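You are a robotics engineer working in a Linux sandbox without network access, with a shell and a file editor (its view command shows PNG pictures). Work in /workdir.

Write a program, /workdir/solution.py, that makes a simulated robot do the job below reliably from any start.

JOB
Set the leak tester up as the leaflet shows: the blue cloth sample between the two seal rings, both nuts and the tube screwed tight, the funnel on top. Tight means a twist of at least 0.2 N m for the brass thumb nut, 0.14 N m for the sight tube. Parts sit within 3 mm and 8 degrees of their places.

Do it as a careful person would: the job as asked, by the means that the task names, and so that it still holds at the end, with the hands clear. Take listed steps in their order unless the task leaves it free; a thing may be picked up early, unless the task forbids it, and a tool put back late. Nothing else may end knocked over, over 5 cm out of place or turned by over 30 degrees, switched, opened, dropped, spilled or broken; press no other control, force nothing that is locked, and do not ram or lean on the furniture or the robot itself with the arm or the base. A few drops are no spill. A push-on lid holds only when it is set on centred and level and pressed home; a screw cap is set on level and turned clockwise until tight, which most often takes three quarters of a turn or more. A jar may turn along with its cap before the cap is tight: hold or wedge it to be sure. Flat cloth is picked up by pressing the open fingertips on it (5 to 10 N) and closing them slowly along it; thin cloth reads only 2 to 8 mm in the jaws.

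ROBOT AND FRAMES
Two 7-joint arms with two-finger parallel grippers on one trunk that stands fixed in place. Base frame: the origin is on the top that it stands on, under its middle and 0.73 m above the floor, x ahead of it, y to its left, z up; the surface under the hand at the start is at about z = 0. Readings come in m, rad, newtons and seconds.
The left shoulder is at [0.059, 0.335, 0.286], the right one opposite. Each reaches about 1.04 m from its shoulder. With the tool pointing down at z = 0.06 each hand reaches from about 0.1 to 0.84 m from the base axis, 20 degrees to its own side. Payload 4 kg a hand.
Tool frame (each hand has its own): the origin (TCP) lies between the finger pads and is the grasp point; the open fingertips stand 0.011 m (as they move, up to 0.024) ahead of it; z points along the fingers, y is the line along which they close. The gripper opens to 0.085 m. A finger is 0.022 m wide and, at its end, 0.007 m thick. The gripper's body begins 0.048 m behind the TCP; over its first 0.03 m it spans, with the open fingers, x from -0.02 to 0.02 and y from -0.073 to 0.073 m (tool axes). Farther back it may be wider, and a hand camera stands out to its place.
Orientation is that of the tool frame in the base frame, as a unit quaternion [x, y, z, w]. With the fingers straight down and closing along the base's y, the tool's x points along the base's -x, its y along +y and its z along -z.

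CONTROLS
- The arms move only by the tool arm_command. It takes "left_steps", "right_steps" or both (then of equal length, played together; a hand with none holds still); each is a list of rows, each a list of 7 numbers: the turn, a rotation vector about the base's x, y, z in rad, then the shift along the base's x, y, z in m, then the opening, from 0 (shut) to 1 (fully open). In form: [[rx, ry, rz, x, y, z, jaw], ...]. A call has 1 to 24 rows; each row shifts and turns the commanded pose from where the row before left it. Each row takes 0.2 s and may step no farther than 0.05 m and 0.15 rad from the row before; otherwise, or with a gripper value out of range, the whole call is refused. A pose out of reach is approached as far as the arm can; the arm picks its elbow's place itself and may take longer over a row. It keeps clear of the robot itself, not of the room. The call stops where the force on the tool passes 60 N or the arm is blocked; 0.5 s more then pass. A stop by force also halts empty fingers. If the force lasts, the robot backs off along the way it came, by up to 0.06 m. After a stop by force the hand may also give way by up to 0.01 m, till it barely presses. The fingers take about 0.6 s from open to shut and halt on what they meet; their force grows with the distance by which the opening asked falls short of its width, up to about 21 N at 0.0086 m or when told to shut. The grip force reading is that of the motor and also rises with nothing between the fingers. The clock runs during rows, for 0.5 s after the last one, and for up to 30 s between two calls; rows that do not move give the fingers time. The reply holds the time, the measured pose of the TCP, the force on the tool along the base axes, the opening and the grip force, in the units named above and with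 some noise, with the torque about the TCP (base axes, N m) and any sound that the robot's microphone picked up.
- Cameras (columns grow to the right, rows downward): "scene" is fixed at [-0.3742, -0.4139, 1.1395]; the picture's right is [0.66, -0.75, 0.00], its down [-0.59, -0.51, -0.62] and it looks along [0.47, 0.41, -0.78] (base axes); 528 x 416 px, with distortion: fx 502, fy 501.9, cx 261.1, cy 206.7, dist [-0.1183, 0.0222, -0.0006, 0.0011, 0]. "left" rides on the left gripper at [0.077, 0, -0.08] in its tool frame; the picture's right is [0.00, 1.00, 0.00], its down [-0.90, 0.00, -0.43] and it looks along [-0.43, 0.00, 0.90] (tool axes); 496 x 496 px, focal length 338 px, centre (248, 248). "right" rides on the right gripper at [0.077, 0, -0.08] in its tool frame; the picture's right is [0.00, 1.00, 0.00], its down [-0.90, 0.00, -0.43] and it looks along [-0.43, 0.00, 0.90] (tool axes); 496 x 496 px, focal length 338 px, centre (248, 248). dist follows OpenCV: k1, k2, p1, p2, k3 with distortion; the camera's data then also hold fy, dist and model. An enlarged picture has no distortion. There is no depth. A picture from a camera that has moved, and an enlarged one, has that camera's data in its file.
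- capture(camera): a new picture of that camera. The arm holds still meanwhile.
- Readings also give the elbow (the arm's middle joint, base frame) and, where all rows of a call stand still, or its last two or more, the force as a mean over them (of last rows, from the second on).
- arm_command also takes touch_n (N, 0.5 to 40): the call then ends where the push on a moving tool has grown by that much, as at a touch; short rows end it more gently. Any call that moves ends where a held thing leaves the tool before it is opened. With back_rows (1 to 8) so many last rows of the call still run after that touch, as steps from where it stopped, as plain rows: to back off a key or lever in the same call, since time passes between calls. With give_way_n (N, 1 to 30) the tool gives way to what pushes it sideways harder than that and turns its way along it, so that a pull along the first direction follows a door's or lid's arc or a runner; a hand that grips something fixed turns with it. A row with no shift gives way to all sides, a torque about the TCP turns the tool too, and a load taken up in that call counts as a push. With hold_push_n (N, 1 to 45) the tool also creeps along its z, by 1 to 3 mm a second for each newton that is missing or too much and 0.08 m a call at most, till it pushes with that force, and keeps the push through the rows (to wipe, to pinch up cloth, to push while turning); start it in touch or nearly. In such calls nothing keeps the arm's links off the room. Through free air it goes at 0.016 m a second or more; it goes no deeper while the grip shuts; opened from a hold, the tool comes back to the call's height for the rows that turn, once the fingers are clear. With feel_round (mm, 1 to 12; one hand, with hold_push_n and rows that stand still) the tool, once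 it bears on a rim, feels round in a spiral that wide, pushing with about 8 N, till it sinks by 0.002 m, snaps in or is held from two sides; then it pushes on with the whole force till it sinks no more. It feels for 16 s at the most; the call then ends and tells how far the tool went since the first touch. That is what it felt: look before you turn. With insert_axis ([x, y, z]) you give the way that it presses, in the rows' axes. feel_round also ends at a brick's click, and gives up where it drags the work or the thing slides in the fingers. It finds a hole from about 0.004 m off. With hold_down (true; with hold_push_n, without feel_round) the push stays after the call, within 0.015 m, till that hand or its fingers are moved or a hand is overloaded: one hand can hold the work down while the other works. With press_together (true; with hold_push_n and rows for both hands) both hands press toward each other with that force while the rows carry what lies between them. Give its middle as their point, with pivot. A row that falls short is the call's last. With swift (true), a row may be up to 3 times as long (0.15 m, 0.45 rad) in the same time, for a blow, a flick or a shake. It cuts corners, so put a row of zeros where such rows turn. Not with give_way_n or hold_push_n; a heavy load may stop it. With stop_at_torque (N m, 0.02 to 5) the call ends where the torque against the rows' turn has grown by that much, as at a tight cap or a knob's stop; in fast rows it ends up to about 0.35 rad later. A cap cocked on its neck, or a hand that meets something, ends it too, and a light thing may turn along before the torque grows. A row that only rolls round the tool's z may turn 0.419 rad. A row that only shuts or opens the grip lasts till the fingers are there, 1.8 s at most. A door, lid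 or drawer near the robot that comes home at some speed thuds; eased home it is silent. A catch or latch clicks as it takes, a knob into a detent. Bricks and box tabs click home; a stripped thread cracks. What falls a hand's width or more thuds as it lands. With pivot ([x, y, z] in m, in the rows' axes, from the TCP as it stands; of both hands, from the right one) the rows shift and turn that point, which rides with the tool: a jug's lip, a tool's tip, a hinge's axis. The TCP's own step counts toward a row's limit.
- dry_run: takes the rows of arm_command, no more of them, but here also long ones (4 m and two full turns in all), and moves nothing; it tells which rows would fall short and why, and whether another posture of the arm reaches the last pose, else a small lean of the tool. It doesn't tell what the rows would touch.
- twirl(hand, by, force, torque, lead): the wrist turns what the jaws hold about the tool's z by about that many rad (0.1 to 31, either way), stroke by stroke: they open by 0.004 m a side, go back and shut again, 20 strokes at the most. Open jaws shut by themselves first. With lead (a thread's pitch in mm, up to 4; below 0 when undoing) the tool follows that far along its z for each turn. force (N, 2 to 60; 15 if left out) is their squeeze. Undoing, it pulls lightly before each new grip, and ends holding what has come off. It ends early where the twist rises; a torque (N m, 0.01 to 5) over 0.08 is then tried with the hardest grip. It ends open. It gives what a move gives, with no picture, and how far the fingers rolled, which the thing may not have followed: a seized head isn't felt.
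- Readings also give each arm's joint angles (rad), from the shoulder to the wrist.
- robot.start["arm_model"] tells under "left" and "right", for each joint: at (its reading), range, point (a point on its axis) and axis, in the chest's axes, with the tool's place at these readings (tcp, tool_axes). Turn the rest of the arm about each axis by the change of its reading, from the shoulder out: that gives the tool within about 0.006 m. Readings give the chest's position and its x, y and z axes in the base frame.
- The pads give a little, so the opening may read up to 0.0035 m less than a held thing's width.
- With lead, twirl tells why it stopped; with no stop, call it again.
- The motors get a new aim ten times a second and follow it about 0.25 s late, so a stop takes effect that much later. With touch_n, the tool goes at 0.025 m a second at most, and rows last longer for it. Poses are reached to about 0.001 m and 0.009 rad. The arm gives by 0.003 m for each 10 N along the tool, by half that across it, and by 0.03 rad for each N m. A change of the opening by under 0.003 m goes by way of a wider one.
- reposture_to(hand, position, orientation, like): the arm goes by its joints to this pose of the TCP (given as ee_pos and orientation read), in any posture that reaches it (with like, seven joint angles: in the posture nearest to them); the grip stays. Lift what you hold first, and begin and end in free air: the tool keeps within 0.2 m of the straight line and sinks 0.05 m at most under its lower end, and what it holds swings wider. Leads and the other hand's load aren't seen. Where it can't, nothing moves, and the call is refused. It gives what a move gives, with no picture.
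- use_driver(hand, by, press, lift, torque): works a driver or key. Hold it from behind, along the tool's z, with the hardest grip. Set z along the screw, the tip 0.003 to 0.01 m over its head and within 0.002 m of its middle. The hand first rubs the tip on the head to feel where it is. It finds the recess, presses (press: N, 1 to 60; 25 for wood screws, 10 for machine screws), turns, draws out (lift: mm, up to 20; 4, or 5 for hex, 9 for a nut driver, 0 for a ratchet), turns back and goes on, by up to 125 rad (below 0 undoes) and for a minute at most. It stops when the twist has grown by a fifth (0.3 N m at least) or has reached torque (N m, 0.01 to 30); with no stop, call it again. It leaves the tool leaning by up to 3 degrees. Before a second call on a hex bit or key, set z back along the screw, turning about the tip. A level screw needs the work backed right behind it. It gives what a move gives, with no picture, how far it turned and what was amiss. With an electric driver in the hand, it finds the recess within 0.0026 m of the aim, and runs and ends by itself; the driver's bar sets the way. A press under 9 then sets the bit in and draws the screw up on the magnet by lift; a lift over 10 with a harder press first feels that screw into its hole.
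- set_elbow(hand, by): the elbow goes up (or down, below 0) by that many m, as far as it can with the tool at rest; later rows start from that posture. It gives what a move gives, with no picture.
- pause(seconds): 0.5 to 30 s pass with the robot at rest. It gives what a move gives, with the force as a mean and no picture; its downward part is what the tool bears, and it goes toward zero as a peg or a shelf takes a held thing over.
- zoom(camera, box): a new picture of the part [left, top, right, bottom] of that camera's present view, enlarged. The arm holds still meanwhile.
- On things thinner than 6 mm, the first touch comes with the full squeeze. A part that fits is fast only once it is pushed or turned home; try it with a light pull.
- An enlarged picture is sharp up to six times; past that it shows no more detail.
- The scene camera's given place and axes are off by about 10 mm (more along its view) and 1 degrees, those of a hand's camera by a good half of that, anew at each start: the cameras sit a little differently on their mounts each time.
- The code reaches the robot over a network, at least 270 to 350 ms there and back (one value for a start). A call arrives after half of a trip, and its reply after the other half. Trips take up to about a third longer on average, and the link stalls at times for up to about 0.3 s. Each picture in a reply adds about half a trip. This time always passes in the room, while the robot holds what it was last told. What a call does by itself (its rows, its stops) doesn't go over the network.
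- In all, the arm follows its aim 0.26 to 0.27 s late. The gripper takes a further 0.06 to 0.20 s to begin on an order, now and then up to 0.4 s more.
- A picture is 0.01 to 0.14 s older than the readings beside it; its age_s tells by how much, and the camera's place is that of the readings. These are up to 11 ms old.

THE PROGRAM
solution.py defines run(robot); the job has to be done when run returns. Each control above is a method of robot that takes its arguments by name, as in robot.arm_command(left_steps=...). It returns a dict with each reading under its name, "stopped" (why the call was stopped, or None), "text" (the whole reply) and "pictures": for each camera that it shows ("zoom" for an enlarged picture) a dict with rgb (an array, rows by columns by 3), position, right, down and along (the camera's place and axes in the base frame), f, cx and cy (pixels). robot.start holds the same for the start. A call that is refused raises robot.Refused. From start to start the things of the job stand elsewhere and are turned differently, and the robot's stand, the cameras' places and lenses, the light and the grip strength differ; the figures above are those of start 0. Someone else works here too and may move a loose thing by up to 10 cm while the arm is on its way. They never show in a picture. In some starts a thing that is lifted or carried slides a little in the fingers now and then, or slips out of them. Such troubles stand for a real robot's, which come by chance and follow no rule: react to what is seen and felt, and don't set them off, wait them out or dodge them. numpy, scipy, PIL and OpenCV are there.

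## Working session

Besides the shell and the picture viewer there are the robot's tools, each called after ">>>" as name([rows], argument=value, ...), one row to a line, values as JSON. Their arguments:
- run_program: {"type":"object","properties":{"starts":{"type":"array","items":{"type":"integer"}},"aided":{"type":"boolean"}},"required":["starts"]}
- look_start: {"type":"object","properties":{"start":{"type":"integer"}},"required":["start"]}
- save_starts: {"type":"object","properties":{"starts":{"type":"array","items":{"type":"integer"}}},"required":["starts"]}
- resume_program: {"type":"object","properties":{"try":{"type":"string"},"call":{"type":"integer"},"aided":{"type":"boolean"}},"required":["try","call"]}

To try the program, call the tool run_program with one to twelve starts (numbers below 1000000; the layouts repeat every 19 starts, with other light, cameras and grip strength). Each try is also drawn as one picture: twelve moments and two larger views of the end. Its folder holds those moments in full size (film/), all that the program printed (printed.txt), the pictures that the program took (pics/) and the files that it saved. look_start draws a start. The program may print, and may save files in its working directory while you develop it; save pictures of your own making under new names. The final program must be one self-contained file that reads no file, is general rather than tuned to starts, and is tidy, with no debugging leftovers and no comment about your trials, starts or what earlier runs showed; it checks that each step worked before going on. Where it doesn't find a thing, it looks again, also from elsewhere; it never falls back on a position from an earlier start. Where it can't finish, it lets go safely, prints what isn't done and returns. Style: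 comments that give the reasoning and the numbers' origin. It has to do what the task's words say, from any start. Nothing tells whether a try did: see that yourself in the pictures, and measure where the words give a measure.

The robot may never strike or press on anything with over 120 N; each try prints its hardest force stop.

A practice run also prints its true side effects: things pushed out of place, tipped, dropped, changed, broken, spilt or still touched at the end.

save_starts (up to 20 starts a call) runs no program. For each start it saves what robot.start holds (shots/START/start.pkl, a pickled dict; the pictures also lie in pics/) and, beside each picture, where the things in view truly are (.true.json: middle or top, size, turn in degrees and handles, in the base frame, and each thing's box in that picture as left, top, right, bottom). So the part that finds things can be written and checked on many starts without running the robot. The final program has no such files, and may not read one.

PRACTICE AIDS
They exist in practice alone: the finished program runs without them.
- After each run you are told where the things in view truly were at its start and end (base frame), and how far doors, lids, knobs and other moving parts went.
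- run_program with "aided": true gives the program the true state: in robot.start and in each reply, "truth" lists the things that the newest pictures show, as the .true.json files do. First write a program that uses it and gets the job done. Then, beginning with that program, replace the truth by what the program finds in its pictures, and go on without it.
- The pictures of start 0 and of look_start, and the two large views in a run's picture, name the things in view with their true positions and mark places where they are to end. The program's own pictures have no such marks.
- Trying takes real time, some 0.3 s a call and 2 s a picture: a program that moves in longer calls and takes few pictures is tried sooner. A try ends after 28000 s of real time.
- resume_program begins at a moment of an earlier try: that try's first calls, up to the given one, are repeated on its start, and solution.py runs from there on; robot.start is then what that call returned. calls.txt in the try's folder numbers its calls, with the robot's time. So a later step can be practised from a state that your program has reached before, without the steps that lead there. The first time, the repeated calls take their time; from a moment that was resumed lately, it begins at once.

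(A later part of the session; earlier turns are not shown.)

```bash
cd /workdir && cat src/a_geom.py src/b_parts.py
```

```text
import collections
import functools
import itertools
import math
import re
import typing

import cv2
import numpy as np
from scipy.spatial import cKDTree
from scipy.spatial.transform import Rotation

MM = 0.001
X, Y, Z = np.eye(3)


# ---------------------------------------------------------------- geometry

def turn(vector):
    return Rotation.from_rotvec(vector).as_matrix()


def turn_of(R):
    return Rotation.from_matrix(R).as_rotvec()


def length(v):
    return float(np.linalg.norm(v))


def unit(v):
    return v / np.maximum(np.linalg.norm(v, axis=-1, keepdims=True), 1e-12)


def wrap(angle):
    return (angle + math.pi) % (2 * math.pi) - math.pi


def heading(angle):
    return np.array([math.cos(angle), math.sin(angle), 0.0])


def bearing(v):
    return math.atan2(v[1], v[0])


def swing(a, b):
    """The smallest rotation that takes the direction a to b."""
    axis = np.cross(a, b)
    return turn(unit(axis if length(axis) > 1e-9 else X) * math.atan2(length(axis), a @ b))


class Pose:
    """A frame: origin p, axes in the columns of R."""

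    def __init__(self, p=(0, 0, 0), R=np.eye(3)):
        self.p, self.R = np.array(p, float), np.array(R, float)

    def __mul__(self, other):
        return Pose(self.p + self.R @ other.p, self.R @ other.R)

    def __call__(self, points):
        return np.asarray(points) @ self.R.T + self.p

    def local(self, points):
        return (np.asarray(points) - self.p) @ self.R

    def inverse(self):
        return Pose(-self.R.T @ self.p, self.R.T)

    def moved(self, shift, rotation=(0, 0, 0)):
        return Pose(self.p + shift, turn(rotation) @ self.R)

    @property
    def axis(self):
        return self.R[:, 2]

    @property
    def yaw(self):
        return bearing(self.R[:, 0])


def level(x, y, z=0.0, yaw=0.0):
    return Pose((x, y, z), turn(Z * yaw))


class Shape:
    """A solid, given in mm: rounds and bores (x, y, z0, z1, r0, r1) and boxes (x0, x1, y0, y1, z0, z1).

    Above the height clear_from it is transparent. Its colour is taken within the box patch, else all over.
    """

    def __init__(self, rounds=(), bores=(), boxes=(), clear_from=1000, patch=None):
        self.rounds, self.bores, self.boxes = (np.reshape(a, (-1, 6)) * MM for a in (rounds, bores, boxes))
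        self.clear_from = clear_from * MM
        spans = [(x - max(r), x + max(r), y - max(r), y + max(r), z0, z1) for x, y, z0, z1, *r in self.rounds]
        spans = np.array(spans + list(self.boxes))
        self.low, self.high = spans[:, ::2].min(0), spans[:, 1::2].max(0)
        self.middle, self.size = (self.low + self.high) / 2, length(self.high - self.low)
        self.patch = np.reshape(patch, (3, 2)).T * MM if patch else (self.low, self.high)

    def holds(self, P):
        """Which points lie inside, by 0.1 mm or more so that grazing rays pass."""
        x, y, z = np.moveaxis(P, -1, 0)

        def in_round(cx, cy, z0, z1, r0, r1, more):
            r = r0 + (r1 - r0) * (z - z0) / (z1 - z0) + more
            return (z > z0 - more) & (z < z1 + more) & ((x - cx) ** 2 + (y - cy) ** 2 < r * r)

        inside = np.zeros(x.shape, bool)
        for part in self.rounds:
            inside |= in_round(*part, -0.1 * MM)
        for box in self.boxes:
            inside |= ((P > box[::2] + 0.1 * MM) & (P < box[1::2] - 0.1 * MM)).all(-1)
        for part in self.bores:
            inside &= ~in_round(*part, 0.1 * MM)
        return inside

    def hides(self, P, eye):
        """Which points this solid hides from the eye (all in its own frame)."""
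        ray = unit(eye - P) + 1e-12
        a, b = (self.low - P) / ray, (self.high - P) / ray
        near = np.maximum(np.minimum(a, b).max(1), 0.5 * MM)
        far = np.minimum(np.maximum(a, b).min(1), np.linalg.norm(eye - P, axis=1))
        hidden = far > near
        steps = near[hidden, None] + (far - near)[hidden, None] * np.linspace(0, 1, 40) ** 1.5
        along = P[hidden, None] + ray[hidden, None] * steps[..., None]
        hidden[hidden] = (self.holds(along) & (along[..., 2] < self.clear_from)).any(1)
        return hidden

    def edges(self, eye, step):
        """Points along the edges and silhouettes that the eye sees, and their directions."""
        pieces = []

        def line(a, b):
            a, b = np.array(a), np.array(b)
            n = round(length(b - a) / step)
            pieces.append(np.c_[a + np.outer((np.arange(n) + 0.5) / max(n, 1), b - a), np.tile(unit(b - a), (n, 1))])

        rims = {(x, y, z, r) for x, y, z0, z1, r0, r1 in [*self.rounds, *self.bores] for z, r in ((z0, r0), (z1, r1))}
        for x, y, z, r in sorted(rims):
            a = np.linspace(0, 2 * np.pi, max(8, int(2 * np.pi * r / step)), endpoint=False)
            pieces.append(np.c_[x + r * np.cos(a), y + r * np.sin(a), z + 0 * a, -np.sin(a), np.cos(a), 0 * a])
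        for x, y, z0, z1, r0, r1 in self.rounds:
            d = eye - (x, y, z0)
            grazing = (r0 + (r1 - r0) / (z1 - z0) * d[2]) / max(length(d[:2]), 1e-9)
            for side in (-1, 1) if abs(grazing) < 1 else ():
                out = heading(bearing(d) + side * math.acos(grazing))
                line(out * r0 + (x, y, z0), out * r1 + (x, y, z1))
        for x0, x1, y0, y1, z0, z1 in self.boxes:
            corners = [(x0, y0), (x1, y0), (x1, y1), (x0, y1)]
            for i, z in itertools.product(range(4), {z0, z1}):
                line((*corners[i], z), (*corners[i - 1], z))
        found = np.vstack(pieces)
        found = found[~self.hides(found[:, :3], eye)]
        return found[:, :3], found[:, 3:]

    def skin(self):
        """Points some 5 mm apart on the surface, for clearances."""
        def spread(a, b):
            return np.linspace(a, b, 1 + math.ceil((b - a) / (5 * MM)))

        points = []
        for x, y, z0, z1, r0, r1 in self.rounds:
            for z in spread(z0, z1):
                r = np.interp(z, (z0, z1), (r0, r1))
                points += [heading(a / r) * r + (x, y, z) for a in spread(0, 2 * np.pi * r)]
        for x0, x1, y0, y1, z0, z1 in self.boxes:
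            points += itertools.product(spread(x0, x1), spread(y0, y1), {z0, z1})
        return np.array(points)

    def filling(self):
        """Some 300 points spread through the solid."""
        points = np.random.default_rng(0).uniform(*self.patch, (5000, 3))
        return points[self.holds(points)][:300]

    def distance(self, P):
        """From the boxes to the nearest of the points; below 0 where one lies inside."""
        out = np.maximum(self.boxes[:, ::2] - P[:, None], P[:, None] - self.boxes[:, 1::2])
        return (np.linalg.norm(np.maximum(out, 0), axis=2) + np.minimum(out.max(2), 0)).min(initial=1.0)

    def corners(self):
        return np.array([c for b in self.boxes for c in itertools.product(b[:2], b[2:4], b[4:])])

    def crate(self):
        """The box round it."""
        return Shape(boxes=[np.c_[self.low, self.high].ravel() / MM])


# ---------------------------------------------------------------- the things

# All sizes (mm) are measured in enlarged pictures. A part's origin is the middle of its underside.
STUD = 60   # from the base's middle to each stud
HOLES = [(s * STUD, 0, 0, 9, 3.85, 3.85) for s in (-1, 1)]
SHAPES = {
    'base': Shape(boxes=[(-95, 95, -55, 55, 4.8, 14.4)],
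                  rounds=[(0, 0, 15, 20.4, 24.9, 24.9)]
                  + [(s * STUD, 0, *r) for s in (-1, 1) for r in ((15, 96, 3, 3), (96, 98, 3, 1.9))],
                  bores=[(0, 0, 15, 20.4, 21.9, 21.9)]),
    'drip cup': Shape(rounds=[(0, 0, 0, 26, 19.9, 20.5)], bores=[(0, 0, 3, 26, 17, 17.5)]),
    'spacer post': Shape(rounds=[(0, 0, 0, 39.8, 8.95, 8.95)], bores=[(0, 0, 0, 39.8, 3.85, 3.85)]),
    'pinned plate': Shape(boxes=[(-75, 75, -28, 28, 0, 8.8)], bores=HOLES + [(0, 0, 0, 9, 16.1, 16.1)],
                          rounds=[(a * 17.7, b * 17.7, 9, 21, 2, 2) for a in (-1, 1) for b in (-1, 1)]),
    'seal ring': Shape(rounds=[(0, 0, 0.6, 4.5, 22, 22)], bores=[(0, 0, 0.6, 4.5, 15, 15)]),
    'sample hoop': Shape(rounds=[(0, 0, 0.6, 4.6, 22, 22)], bores=[(0, 0, 4.6 - 0.01, 4.6, 19.15, 19.15)]),
    'socket plate': Shape(boxes=[(-75, 75, -28, 28, 0.3, 8.7)], rounds=[(0, 0, 9, 20.5, 19.9, 19.9)],
                          bores=HOLES + [(0, 0, 9, 20.5, 15.6, 15.6), (0, 0, 0, 9, 12.4, 12.4)]),
    'thumb nut': Shape(rounds=[(0, 0, 4.2, 13.9, 13.3, 13.3), (0, 0, 0, 4.2, 8, 8)], bores=[(0, 0, 0, 14, 3.4, 3.4)]),
    'sight tube': Shape(rounds=[(0, 0, 0, 20, 15, 15), (0, 0, 20, 140, 15, 15)], clear_from=20,
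                        bores=[(0, 0, 0, 20, 12, 12), (0, 0, 20, 140, 12, 12)]),
    'funnel': Shape(rounds=[(0, 0, 0.3, 16, 10.8, 10.8), (0, 0, 16, 34.5, 16.6, 28), (0, 0, 34.5, 44, 28, 28)],
                    bores=[(0, 0, 34.5, 44, 25.5, 25.5), (0, 0, 18.5, 34.5, 7.8, 25.5)]),
    # With the tube's peg, the funnel's holder and three pedestals.
    'parts board': Shape(boxes=[(-105, 105, -72.4, 72.4, 0, 8)], bores=[(45, 37.5, 12, 28, 12, 12)],
                         rounds=[(-45, 37.5, 8, 22.5, 10.6, 10.6), (45, 37.5, 8, 28, 15.7, 15.7)]
                         + [(x, -36.5, 8, 16, 19, 19) for x in (-70, 0, 70)]),
    # In the plane of the sheet: the card, and the printed panel "from above" with funnel and nuts.
    'leaflet': Shape(boxes=[(-210, 210, 6, 307, -2, 0), (61, 179, 17.5, 86, 0, 0)], patch=(108, 132, 39, 63, -2, 0),
                     rounds=[(x, 51, 0, 0.01, r, r) for x, r in ((82.5, 8.5), (120, 17.5), (157.5, 8.5))]),
    # The robot's own fixed parts, taken generously.
    'column': Shape(rounds=[(0, 0, 0, 360, 50, 50)]),
}


class Look(typing.NamedTuple):
    tint: tuple         # see View.tints
    match: float        # how well its outline matches a picture of it as a rule; less for steel and glass
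    tilts: tuple = (0,)     # in degrees: the ways in which it can rest

    @property
    def halfway(self):
        """The tilt between upright and upside down: on its side or end, or for a ring leaning."""
        return math.radians(self.tilts[1] if self.tilts[1:] else 50)


LOOKS = {
    'leaflet': Look((-0.8, 0.67, -0.6), 0.75),
    'base': Look((-0.7, 0, 0), 0.75),
    'parts board': Look((-0.5, 0.25, -0.3), 0.65),
    'pinned plate': Look((0.3, 0.03, -0.08), 0.72, (0, 90, 180)),
    'socket plate': Look((-0.4, 0, 0), 0.72, (0, 90, 180)),
    'funnel': Look((-0.75, 0.7, -0.9), 0.65, (0, 63, 180)),
    'sample hoop': Look((-0.7, -0.1, 0.7), 0.8),
    'seal ring': Look((-1.15, 0.07, -0.07), 0.86),
    'thumb nut': Look((-0.3, 0.23, -0.9), 0.7, (0, 90, 180)),
    'sight tube': Look((-0.3, -0.08, 0), 0.6, (0, 90)),
    'drip cup': Look((-0.1, 0, -0.05), 0.78, (0, 90, 180)),
    'spacer post': Look((0, -0.07, 0), 0.6, (0, 90)),
}
SAME_BOTH_WAYS = 'base', 'pinned plate', 'socket plate'
EITHER_SIDE_UP = 'seal ring', 'sample hoop', 'spacer post'
TINT_RANGE = 0.5, 0.25, 0.4     # what light and camera can change
# The heights of the level tops on which another thing can lie.
TOPS = {'parts board': (8, 12, 16), 'base': (15,), 'pinned plate': (9,), 'socket plate': (9,)}
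# Per part (mm): its width between the pads, the heights between which it is that wide, and the height of the
# fingertips. They stay above its underside, so that the part and not the fingers meets its seat.
GRIPS = {
    'drip cup': (40.8, 0, 26, 12), 'spacer post': (18, 0, 40, 22), 'pinned plate': (56, 0, 9, 1.5),
    'socket plate': (56, 0, 9, 1.5), 'seal ring': (44, 0, 5, 0.5), 'sample hoop': (44, 0, 5, 0.5),
    'thumb nut': (26.6, 4, 14, 4.5), 'sight tube': (30, 0, 140, 105), 'funnel': (56, 34, 44, 33),
}
SHEET = turn(X * math.radians(60))      # the leaflet leans back by 30 degrees
LEAFLET_DEPTH = 0.195                   # from its front edge to its prop's foot; the wall is behind that


def fingertip(gap):
    """How far the fingertips stand ahead of the TCP at an opening (felt on the table)."""
    return float(np.interp(gap, (0, 0.025, 0.0424, 0.059, 0.072, 0.0853), (24, 23.8, 22.3, 19.1, 15.7, 11))) * MM


FINGER_BOXES = 6


@functools.lru_cache(maxsize=None)
def hand_shape(gap_mm):
    """The hand in its tool frame, as one hand's camera shows the other."""
    w, tip = gap_mm / 2, fingertip(gap_mm * MM) / MM
    fingers = [(-half, half, *sorted((s * w, s * (w + thick))), tip - top, tip - end) for s in (-1, 1)
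               for half, thick, top, end in ((11, 7.5, 10, 0), (11, 14, 40, 10), (18, 34, 72, 40))]
    return Shape(boxes=[
        *fingers,
        (-20, 20, -73, 73, -102, -48),      # knuckles
        *((-x, x, -y, y, -340, -100) for x, y in ((38, 20), (31, 31), (20, 38))),     # the round wrist
        (38, 96, -15, 15, -126, -82),       # camera on its stalk
        (-58, -26, -18, 18, -120, -84),     # the block opposite
        (28, 74, -50, 50, -166, -138)])     # the wrist's sensor bar


@functools.lru_cache(maxsize=None)
def fingers_shape(gap_mm):
    """What of the hand its own camera sees, 1 mm larger all round."""
    return Shape(boxes=hand_shape(gap_mm).boxes[:FINGER_BOXES + 1] / MM + np.tile((-1, 1), 3))
```

```bash
cd /workdir && cat src/c_vision.py
```

```text
# ---------------------------------------------------------------- fitting shapes to pictures

CAMERA = Pose((0.077, 0, -0.08), turn(Y * -math.asin(0.43)) @ turn(Z * math.pi / 2))    # in the tool's frame


class View:
    """A hand camera's picture, placed by the tool's reading so that what it shows is in the frame the hand
    moves in. mount (the camera's error, shift and turn) is shared with the arm: earlier pictures gain
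    from a later calibration."""

    def __init__(self, picture, tool, gap, mount):
        self.rgb, self.mount = picture['rgb'], mount
        self.image = cv2.GaussianBlur(self.rgb.astype(np.float32), (0, 0), 0.8)
        self.given = tool * CAMERA
        self.hand = fingers_shape(round(gap / MM)), tool
        self.f = picture['f']
        self.centre = np.array([picture['cx'], picture['cy']]) - 0.5
        self.size = np.array(self.rgb.shape[1::-1])

    def camera(self, change=0.0):
        mount = self.mount + change
        return self.given * Pose(mount[:3], turn(mount[3:]))

    def project(self, P, camera=None):
        c = (camera or self.camera()).local(P)
        return c[..., :2] / np.maximum(c[..., 2:], MM) * self.f + self.centre

    def ground(self, pixels, z):
        """Where the pixels' rays meet the height z."""
        camera = self.camera()
        rays = np.insert((pixels - self.centre) / self.f, 2, 1, axis=-1) @ camera.R.T
        return camera.p + rays * (z - camera.p[2]) / np.minimum(rays[..., 2:], -0.01)

    def pixel(self, point):
        """A pixel's width at that point."""
        return length(self.camera().p - point) / self.f

    def shows(self, P, others=()):
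        """Which points are in the picture and hidden neither by the hand nor by the other (shape, pose)."""
        pixels, eye = self.project(P), self.camera().p
        seen = ((pixels > 3) & (pixels < self.size - 4)).all(1)
        for shape, pose in (self.hand, *others):
            seen[seen] = ~shape.hides(pose.local(P[seen]), pose.local(eye))
        return seen

    def uncovered(self, bodies):
        """1 where the picture shows neither the hand nor one of the bodies."""
        mask, camera, (hand, tool) = np.ones(self.size[::-1], np.float32), self.camera(), self.hand
        for P in [*tool(hand.corners).reshape(-1, 8, 3), *(pose(shape.skin) for shape, pose in bodies)]:
            P = P[camera.local(P)[:, 2] > 2 * MM]
            if len(P):
                cv2.fillConvexPoly(mask, cv2.convexHull(self.project(P).clip(-9999, 9999).astype(np.int32)), 0)
        return cv2.erode(mask, np.ones((5, 5)), borderValue=0)

    def grain(self):
        """The usual gradient, which is the camera's noise since most of a picture is smooth."""
        xx, yy, _ = gradient_products(self.image)
        return max(0.3, math.sqrt(np.median(xx + yy)))

    def field(self):
        return edge_field(self.image, self.grain)

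    def tints(self):
        """Per pixel, as logarithms: its green against the table's, its red and its blue against its green."""
        red, green, blue = cv2.split(np.log(self.image + 5))
        return np.dstack([green - np.median(green[self.uncovered([]) > 0]), red - green, blue - green])


def gradient_products(image):
    gx, gy = (cv2.Sobel(image, cv2.CV_32F, *d, scale=0.125) for d in ((1, 0), (0, 1)))
    return [cv2.transform(product, np.ones((1, 3))) for product in (gx * gx, gy * gy, gx * gy)]


def edge_field(image, grain):
    """Edge directions as vectors of the doubled angle: 1 long on a clear edge of any colour, 0 on grain."""
    xx, yy, xy = gradient_products(image)
    energy = xx + yy + (4 * grain) ** 2
    return cv2.merge([(xx - yy) / energy, 2 * xy / energy])


def doubled(normals):
    return np.stack([normals[..., 0] ** 2 - normals[..., 1] ** 2, 2 * normals[..., 0] * normals[..., 1]], -1)


def sample(image, pixels, border=cv2.BORDER_REPLICATE):
    pixels = pixels.astype(np.float32)
    return cv2.remap(image, pixels[..., 0], pixels[..., 1], cv2.INTER_LINEAR, borderMode=border)


def outline(view, bodies, pose, others=(), spacing=6):
    """The visible edge points of bodies [(shape, pose in the frame)] with that frame at pose:
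    in the frame, in the picture, and the edges' normals there."""
    eye, placed = view.camera().p, [(shape, pose * at) for shape, at in bodies]
    points, directions = [], []
    for i, (shape, at) in enumerate(placed):
        P, T = shape.edges(at.local(eye), spacing * view.pixel(at(shape.middle)))
        seen = view.shows(at(P), [*placed[:i], *placed[i + 1:], *others])
        points.append(at(P[seen]))
        directions.append(T[seen] @ at.R.T)
    P, T = np.vstack(points), np.vstack(directions)
    pixels = view.project(P)
    return pose.local(P), pixels, unit(view.project(P + 0.1 * MM * T) - pixels)[:, ::-1] * (-1, 1)


def search(views, bodies, guesses, span, step, others=()):
    """Slides each guess over the table by up to span; returns the best score (0 to 1) and its pose."""
    line = np.arange(-int(span / step), int(span / step) + 1) * step
    shifts = np.array([(x, y, 0) for x in line for y in line])
    best = -1.0, guesses[0]
    for guess in guesses:
        total, count = np.zeros(len(shifts)), 0
        for view in views:
            P, _, normals = outline(view, bodies, guess, others, spacing=4)
            pick = np.linspace(0, len(P) - 1, min(len(P), 200)).astype(int)
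            if len(pick):
                found = sample(view.field, view.project(guess(P[pick]) + shifts[:, None]), cv2.BORDER_CONSTANT)
                total += np.einsum('spk,pk->s', found, doubled(normals[pick]))
                count += len(pick)
        score = total.max() / (count + 10)      # a handful of points proves nothing
        if score > best[0]:
            best = score, guess.moved(shifts[total.argmax()])
    return best


def nearest_edges(view, pixels, normals, reach):
    """For each point: how many pixels along its normal the likeliest edge lies, and whether there is one."""
    steps = np.arange(-math.ceil(reach) - 2, math.ceil(reach) + 3)
    lines = pixels[:, None] + normals[:, None] * steps[:, None]
    colours = sum(sample(view.image, lines + k * normals[:, None, ::-1] * (-1, 1)) for k in (-2, 0, 2)) / 3
    slope = np.linalg.norm(colours[:, 2:] - colours[:, :-2], axis=2) / 2
    before, here, after, steps = slope[:, :-2], slope[:, 1:-1], slope[:, 2:], steps[2:-2]
    peak = (here >= before) & (here > after) & (here > 2 * view.grain)
    at = np.arange(len(pixels)), (peak * np.sqrt(here) * np.exp(-(steps / reach) ** 2)).argmax(1)
    between = 0.5 * (before - after)[at] / np.minimum((before - 2 * here + after)[at], -1e-6)
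    return steps[at[1]] + between * peak[at], peak[at]


def freedoms(shifts=(), turns=()):
    """Ways in which a fit may move a pose: directions whose lengths tell how far is plausible."""
    return np.array([np.r_[s, 0, 0, 0] for s in shifts] + [np.r_[0, 0, 0, t] for t in turns])


SLIDE = freedoms([X * 0.02, Y * 0.02])
SLIDE_AND_TURN = freedoms([X * 0.02, Y * 0.02], [Z * 0.2])
COARSE, FINE = (3, 2, 1.5, 1), (2, 1.2, 0.7, 0.5)
MOUNT_ERROR = np.array([5 * MM] * 3 + [0.01] * 3)   # as given for the hand cameras


def refine(views, bodies, start, free, others=(), reaches=FINE, calibrate=False):
    """Fits the pose to the nearest edges, looking less far (mm) in each round; with calibrate also
    the camera's mount. Returns the pose and the share of the outline that lies on edges."""
    n = len(free)
    x = np.zeros(n + 6 * calibrate)

    def pose_at(x):
        change = x[:n] @ free
        return start.moved(change[:3], change[3:])

    def pixels_at(x, view, P):
        return view.project(pose_at(x)(P), view.camera(x[n:] * MOUNT_ERROR if calibrate else 0.0))

    outlines = [(view, *outline(view, bodies, start, others)) for view in views]
    outlines = [(view, P, normals, view.pixel(start(P.mean(0))) / MM) for view, P, _, normals in outlines if len(P) > 8]
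    if not outlines:
        return start, 0.0
    for reach in reaches:
        slopes, errors, found, widths = [], [], [], []
        for view, P, normals, mm in outlines:
            pixels = pixels_at(x, view, P)
            offset, there = nearest_edges(view, pixels, normals, max(reach / mm, 1.5))
            slopes.append(np.column_stack([((pixels_at(x + d, view, P) - pixels) * normals).sum(1) * 1e3 * mm
                                           for d in np.eye(len(x)) * 1e-3]))
            errors.append(offset * mm)
            found.append(there)
            widths.append(np.full(len(P), max(reach / 3, mm / 2)))
        J, error, found, width = np.vstack(slopes), *map(np.concatenate, (errors, found, widths))
        step = np.zeros(len(x))
        for _ in range(6):
            # Neighbouring points err together: a picture counts as 30 independent measurements.
            weight = found / (width ** 2 + (error - J @ step) ** 2) * 30 * len(outlines) / len(error)
            step = np.linalg.solve((J.T * weight) @ J + np.eye(len(x)), (J.T * weight) @ error - x)
        x += step
    if calibrate:
        views[0].mount += x[n:] * MOUNT_ERROR
    return pose_at(x), float(np.mean(found & (abs(error - J @ step) < 2 * width)))
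```

```bash
cd /workdir && cat src/d_find.py
```

```text
# ---------------------------------------------------------------- finding things

class Thing:
    def __init__(self, name, pose):
        self.name, self.shape, self.pose = name, SHAPES[name], pose
        self.fitted = False     # whether it is on the tester by now

    @property
    def middle(self):
        return self.pose(self.shape.middle)

    def overlap(self, others):
        """The largest share by which it and one of the others fill the same space."""
        return max(a.shape.holds(a.pose.local(b.pose(b.shape.filling))).mean()
                   for other in others for a, b in ((self, other), (other, self)))


class Bench:
    """What is known to stand on the table."""

    def __init__(self, columns):
        self.things = [Thing('column', level(*p[:2])) for p in columns]

    def all(self, name):
        return [t for t in self.things if t.name == name]

    def one(self, name):
        return next(iter(self.all(name)), None)

    def others(self, *without):
        return [t for t in self.things if t not in without]

    def bodies(self, *without):
        return [(t.shape, t.pose) for t in self.others(*without)]

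    def tester(self):
        return [t for t in self.things if t.fitted or t.name == 'base']

    def front(self):
        """The frame on the table at the leaflet's front edge; y points to the wall."""
        leaflet = self.one('leaflet')
        return leaflet and Pose(leaflet.pose.p, leaflet.pose.R @ SHEET.T)

    def floors(self, thing, anywhere=False):
        """The heights at which a thing can rest where it is, or anywhere."""
        if thing.fitted:
            return [thing.pose.p[2]]
        heights = {0.0}
        for other in self.things if thing.name in GRIPS else ():
            beyond = abs(other.pose.local(thing.middle)[:2]) - other.shape.high[:2]
            if other is not thing and (anywhere or beyond.max() < 0.01):
                heights |= {round(other.pose.p[2] + z * MM, 3) for z in TOPS.get(other.name, ())}
        return sorted(heights)


class Chart:
    """The edges in some pictures, laid on level planes and averaged: on each plane only what lies at its
    height coincides. What the bodies hide is left out."""
    CELL = 3 * MM
    CORNER = np.array([-0.12, -0.6, 0.0])
    CELLS = 320, 480    # along x and y: all that the hands can reach
    BORDER = 80

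    def __init__(self, views, bodies):
        self.views, self.masks = views, [view.uncovered(bodies) for view in views]
        self.layers = {}

    def layer(self, index):
        """How well each cell at that height matches an edge (percent), for eight directions of the edge."""
        fine = self.CELL / 2
        total = np.zeros((2 * self.CELLS[1], 2 * self.CELLS[0], 3), np.float32)
        for view, mask in zip(self.views, self.masks):
            corners = view.ground(view.size * np.array([(0, 0), (0, 1), (1, 0), (1, 1)]), index * self.CELL)
            corners = np.clip((corners - self.CORNER)[:, :2] / fine, 0, total.shape[1::-1]).astype(int)
            (i, j), (w, h) = corners.min(0), np.ptp(corners, axis=0)
            if min(w, h) < 2:
                continue
            camera, (cx, cy) = view.camera(), view.centre
            plane = np.c_[X * fine, Y * fine, self.CORNER + np.array([i - 0.5, j - 0.5, 2 * index]) * fine - camera.p]
            warp = np.array([[view.f, 0, cx], [0, view.f, cy], [0, 0, 1]]) @ camera.R.T @ plane
            image, seen = (cv2.warpPerspective(source, warp, (w, h), flags=cv2.INTER_LINEAR | cv2.WARP_INVERSE_MAP,
                                               borderMode=cv2.BORDER_REPLICATE) for source in (view.image, mask))
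            total[j:j + h, i:i + w] += cv2.merge([*(part * seen for part in cv2.split(edge_field(image, view.grain))), seen])
        a, b, count = cv2.split(total)
        a, b = (100 * part / (count + 0.3) for part in (a, b))
        matches = (-a * math.cos(k * math.pi / 4) - b * math.sin(k * math.pi / 4) for k in range(8))
        return [np.pad(cv2.dilate(match, np.ones((2, 2)))[1::2, 1::2].astype(np.int16), self.BORDER) for match in matches]

    def peaks(self, name, rest, count):
        """The likeliest poses of a thing that rests so, each with its match."""
        shape, (w, h) = SHAPES[name], self.CELLS
        P, T = shape.edges(rest.local(Z * 0.4), max(min(shape.size / 20, 8 * MM), 2.5 * MM))
        P, T = rest(P), T @ rest.R.T
        P, T = (a[(abs(T[:, 2]) < 0.9) & (P[:, 2] < (0.08 if name == 'leaflet' else 0.16))] for a in (P, T))
        yaws = np.arange(0, 2 * math.pi, 0.014 / min(shape.size, 0.35))
        if abs(rest.axis[2]) > 0.99:
            yaws = yaws[yaws < math.pi * (1 if name in SAME_BOTH_WAYS else 2)] if len(shape.boxes) else [0.0]
        best, best_yaw = np.zeros((2, h, w), np.int16)
        for n, yaw in enumerate(yaws):
            score = np.zeros_like(best)
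            cells = np.round(P @ turn(Z * yaw).T / self.CELL + (self.BORDER, self.BORDER, 0)).astype(int)
            directions = np.round((np.arctan2(T[:, 1], T[:, 0]) + yaw) * 8 / math.pi).astype(int) % 8
            for (i, j, k), direction in zip(cells.tolist(), directions.tolist()):
                if k not in self.layers:
                    self.layers[k] = self.layer(k)
                score += self.layers[k][direction][j:j + h, i:i + w]
            best_yaw[score > best] = n
            best = np.maximum(best, score)
        found = []
        for _ in range(count):
            _, score, _, (i, j) = cv2.minMaxLoc(best)
            place = level(*self.CORNER + np.array([i, j, 0]) * self.CELL, yaws[best_yaw[j, i]])
            found.append((score / max(len(P), 20) / 100, Thing(name, place * rest)))
            cv2.circle(best, (i, j), int(min(shape.size / 3, 0.05) / self.CELL), 0, -1)
        return found


def resting(name, tilt, floor=0.0):
    """The thing tipped by that angle, with its middle over the origin and its lowest point on the floor."""
    if name == 'leaflet':
        return Pose(R=SHEET)
    shape, R = SHAPES[name], turn(Y * tilt)
    sunk = (shape.skin @ R[2]).min() if tilt else 0.0
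    return Pose(Z * (floor - sunk) - R @ shape.middle * (1, 1, 0), R)


def standing(pose, z):
    """The same pose, set upright at that height."""
    return Pose((*pose.p[:2], z), swing(pose.axis, Z) @ pose.R)


def is_round(thing):
    """Whether it looks the same when turned on the table."""
    return not len(thing.shape.boxes) and abs(thing.pose.axis[2]) > 0.9


def at_rest(bench, thing, pose):
    """The nearest pose in which the thing rests on something level."""
    tilt = min(np.radians(LOOKS[thing.name].tilts), key=lambda tilt: abs(math.cos(tilt) - pose.axis[2]))
    R = swing(pose.axis, heading(bearing(pose.axis)) * math.sin(tilt) + Z * math.cos(tilt)) @ pose.R
    x, y, _ = pose(thing.shape.middle) - R @ thing.shape.middle
    poses = [Pose((x, y, resting(thing.name, tilt, floor).p[2]), R) for floor in bench.floors(thing)]
    return min(poses, key=lambda p: abs(p.p[2] - pose.p[2]) + 0.4 * Thing(thing.name, p).overlap(bench.others(thing)))


def locate(bench, thing, views, span):
    """Measures a thing that is within span of its known pose. Returns the pose and how well it matches."""
    body, others = [(thing.shape, Pose())], bench.bodies(thing)

    def fitted(start, free, *rounds):
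        for reaches in rounds:
            start, _ = refine(views, body, start, free, others, reaches)
        if not len(thing.shape.boxes):      # nothing shows how a round thing is spun
            start = Pose(start.p, swing(thing.pose.axis, start.axis) @ thing.pose.R)
        return start, search(views, body, [start], 0, 1, others)[0]

    turns = [0.0] if is_round(thing) else np.arange(-3, 4) * span / 3 / thing.shape.size
    about = Pose(thing.middle)
    guesses = [about * level(0, 0, 0, a) * about.inverse() * thing.pose for a in turns]
    _, pose = search(views, body, guesses, span, span / 12, others)
    if thing.name not in GRIPS:
        return fitted(pose, SLIDE_AND_TURN, (5, 3, 2, 1.5))
    free = fitted(pose, freedoms([X * 0.01, Y * 0.01, Z * 0.004], [X * 0.1, Y * 0.1, Z * 0.1]), COARSE, FINE)
    flat = fitted(at_rest(bench, thing, free[0]), SLIDE_AND_TURN, COARSE, FINE)
    # It may lean on something, but must show that clearly.
    return max(flat, (free[0], free[1] - 0.05), key=lambda way: way[1])


def showing(bench, thing, views):
    """The four pictures that show most of a thing, each with the points of it that it shows."""
    P, others = thing.pose(thing.shape.filling), bench.bodies(thing)
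    shown = [(view, P[view.shows(P, others)]) for view in views]
    return sorted(((view, Q) for view, Q in shown if len(Q) > len(P) / 2),
                  key=lambda entry: entry[0].pixel(thing.middle) / len(entry[1]))[:4]


def coloured(thing, shown):
    """Whether the pictures that show the thing have its colour there."""
    tints = [np.median(sample(view.tints, view.project(P)[None])[0], 0) for view, P in shown]
    return sum((abs(tint - LOOKS[thing.name].tint) < TINT_RANGE).all() for tint in tints) >= max(len(shown) / 2, 1)


def likeness(bench, thing, views):
    """How well the pictures bear out a thing near its pose (1: as usual). Sets the pose to the one measured."""
    shown = showing(bench, thing, views)
    if not coloured(thing, shown):
        return 0.0
    if thing.name in GRIPS:
        thing.pose, match = locate(bench, thing, [view for view, _ in shown], 6 * MM)
        match *= 1 if len(shown) > 1 else 0.85
    else:   # large things are plain in one picture, and are sought before the cameras agree
        thing.pose, match = max((locate(bench, thing, [view], 0.015) for view, _ in shown[:2]), key=lambda way: way[1])
    return match / LOOKS[thing.name].match


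def ranked(found):
    return sorted(found, key=lambda entry: -entry[0])


def choose(bench, found, least, count):
    """The best of the (match, thing) that are in the way neither of each other nor of what is known."""
    chosen = []
    for match, thing in ranked(found):
        if len(chosen) < count and match > least and thing.overlap(bench.things + chosen) < 0.12:
            chosen.append(thing)
    return chosen


def find(bench, chart, name, count):
    """Adds to the bench up to so many more things of that name, as far as the chart's pictures show them."""
    found = []
    for tilt, floor in itertools.product(np.radians(LOOKS[name].tilts[:2]), bench.floors(Thing(name, Pose()), anywhere=True)):
        for match, thing in chart.peaks(name, resting(name, tilt, floor), 5):
            if match > 0.35 and floor in bench.floors(thing) and thing.overlap(bench.things) < 0.12:
                found.append((likeness(bench, thing, chart.views) * (0.9 if tilt else 1), thing))
                thing.dev = found[-1][0], match  # DEV
        if len(choose(bench, found, 0.9, count)) == count:      # beyond doubt: the rarer ways to rest needn't be tried
            break
    bench.dev = found  # DEV
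    bench.things += choose(bench, found, 0.73, count)


def suspects(bench, chart, name):
    """Where a part that has fallen may be, on top of others or leaning on them: the likeliest first."""
    found = []
    for tilt in (0.0, LOOKS[name].halfway):
        peaks = [peak for floor in np.arange(0, 0.1, 0.011) for peak in chart.peaks(name, resting(name, tilt, floor), 5)]
        fitting = (thing for match, thing in ranked(peaks) if match > 0.3 and thing.overlap(bench.things) < 0.3
                   and coloured(thing, showing(bench, thing, chart.views)))
        found += [(likeness(bench, thing, chart.views), thing) for thing in apart(fitting, 6)]
    return apart((thing for match, thing in ranked(found) if match > 0.25), 5)


def apart(things, count):
    """The first few of them that are in different places."""
    chosen = []
    for thing in things:
        if all(length((thing.middle - other.middle)[:2]) > 0.015 for other in chosen):
            chosen.append(thing)
        if len(chosen) == count:
            break
    return chosen


def attitudes(thing):
    """Orientations so close together that a fit can begin at the nearest: for a plate those near its present one."""
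    if 'plate' in thing.name:
        return [thing.pose.R @ turn((roll * 0.25, pitch * 0.15, 0)) for roll in range(-2, 3) for pitch in range(-2, 3)]
    step = min(0.35, 0.03 / thing.shape.size)
    return [turn(Z * yaw) @ turn(Y * tilt) for tilt in np.linspace(0, math.pi, 1 + round(math.pi / step))
            for yaw in np.arange(0, 2 * math.pi, step / max(math.sin(tilt), 0.01))]


def identify(bench, suspect, views, enlarged):
    """Tries every way in which a thing may lie near a suspect's place; returns (likeness, thing)."""
    name, shape, middle = suspect.name, suspect.shape, suspect.middle
    body = [(shape, Pose())]
    others = [(s, pose) for s, pose in bench.bodies() if length(pose(s.middle) - middle) < s.size / 2 + 0.15]
    guesses = [Pose(middle + Z * rise - R @ shape.middle, R) for R in attitudes(suspect) for rise in (-0.008, 0, 0.008)]
    poses = [pose for _, pose in ranked(search(views, body, [guess], 0.012, 1.5 * MM, others) for guess in guesses)[:6]]
    over = Pose(Z * sum(GRIPS[name][1:3]) * MM, turn(X * math.pi))
    poses += [pose * over for pose in poses]
    found = []
    for pose in poses:
        thing = Thing(name, pose)
        if name not in EITHER_SIDE_UP or pose.axis[2] >= 0:
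            thing.pose, match = locate(bench, thing, enlarged, 4 * MM)
            # Upside down a plate shows the same edges less some: what counts is how many are explained.
            edges = sum(len(outline(view, body, thing.pose, others)[0]) for view in enlarged)
            if thing.overlap(bench.things) < 0.2 and coloured(thing, showing(bench, thing, views)):
                found.append(((match - 0.2) * edges, match / LOOKS[name].match, thing))
    bench.dev = ranked(found)  # DEV
    return ranked(found)[0][1:] if found else (0.0, suspect)


def calibrate(bench, views):
    """Finds how one hand's camera sits on its mount from its pictures of the base; returns how well they fit.

    First the base is sought in each picture alone, since the errors are larger than its edges are apart.
    """
    base = bench.one('base')
    body, others, centre = [(base.shape, Pose())], bench.bodies(base), base.pose(Z * 0.015)
    slopes, errors = [np.eye(8)], [np.zeros(8)]
    for view in views:
        match, seen = search([view], body, [base.pose * level(0, 0, 0, a) for a in (-0.03, 0, 0.03)], 0.02, 1.5 * MM, others)
        if match > 0.3:     # unknown: the base's x and y, and the mount; each picture tells to about 2 mm
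            pixels = np.array([view.project(centre + x[:2] @ SLIDE[:, :3], view.camera(x[2:] * MOUNT_ERROR))
                               for x in np.eye(9, 8)]) * view.pixel(centre) / (2 * MM)
            slopes.append((pixels[:8] - pixels[8]).T)
            errors.append(view.project(seen(Z * 0.015)) * view.pixel(centre) / (2 * MM) - pixels[8])
    x = np.linalg.lstsq(np.vstack(slopes), np.concatenate(errors), rcond=None)[0]
    views[0].mount += x[2:] * MOUNT_ERROR
    pose = base.pose.moved(x[:2] @ SLIDE[:, :3])
    for reaches in ((5, 3.5, 2.5, 2), FINE, FINE[1:]):
        pose, fit = refine(views, body, pose, SLIDE_AND_TURN, others, reaches, calibrate=True)
    base.pose = pose
    return fit
```

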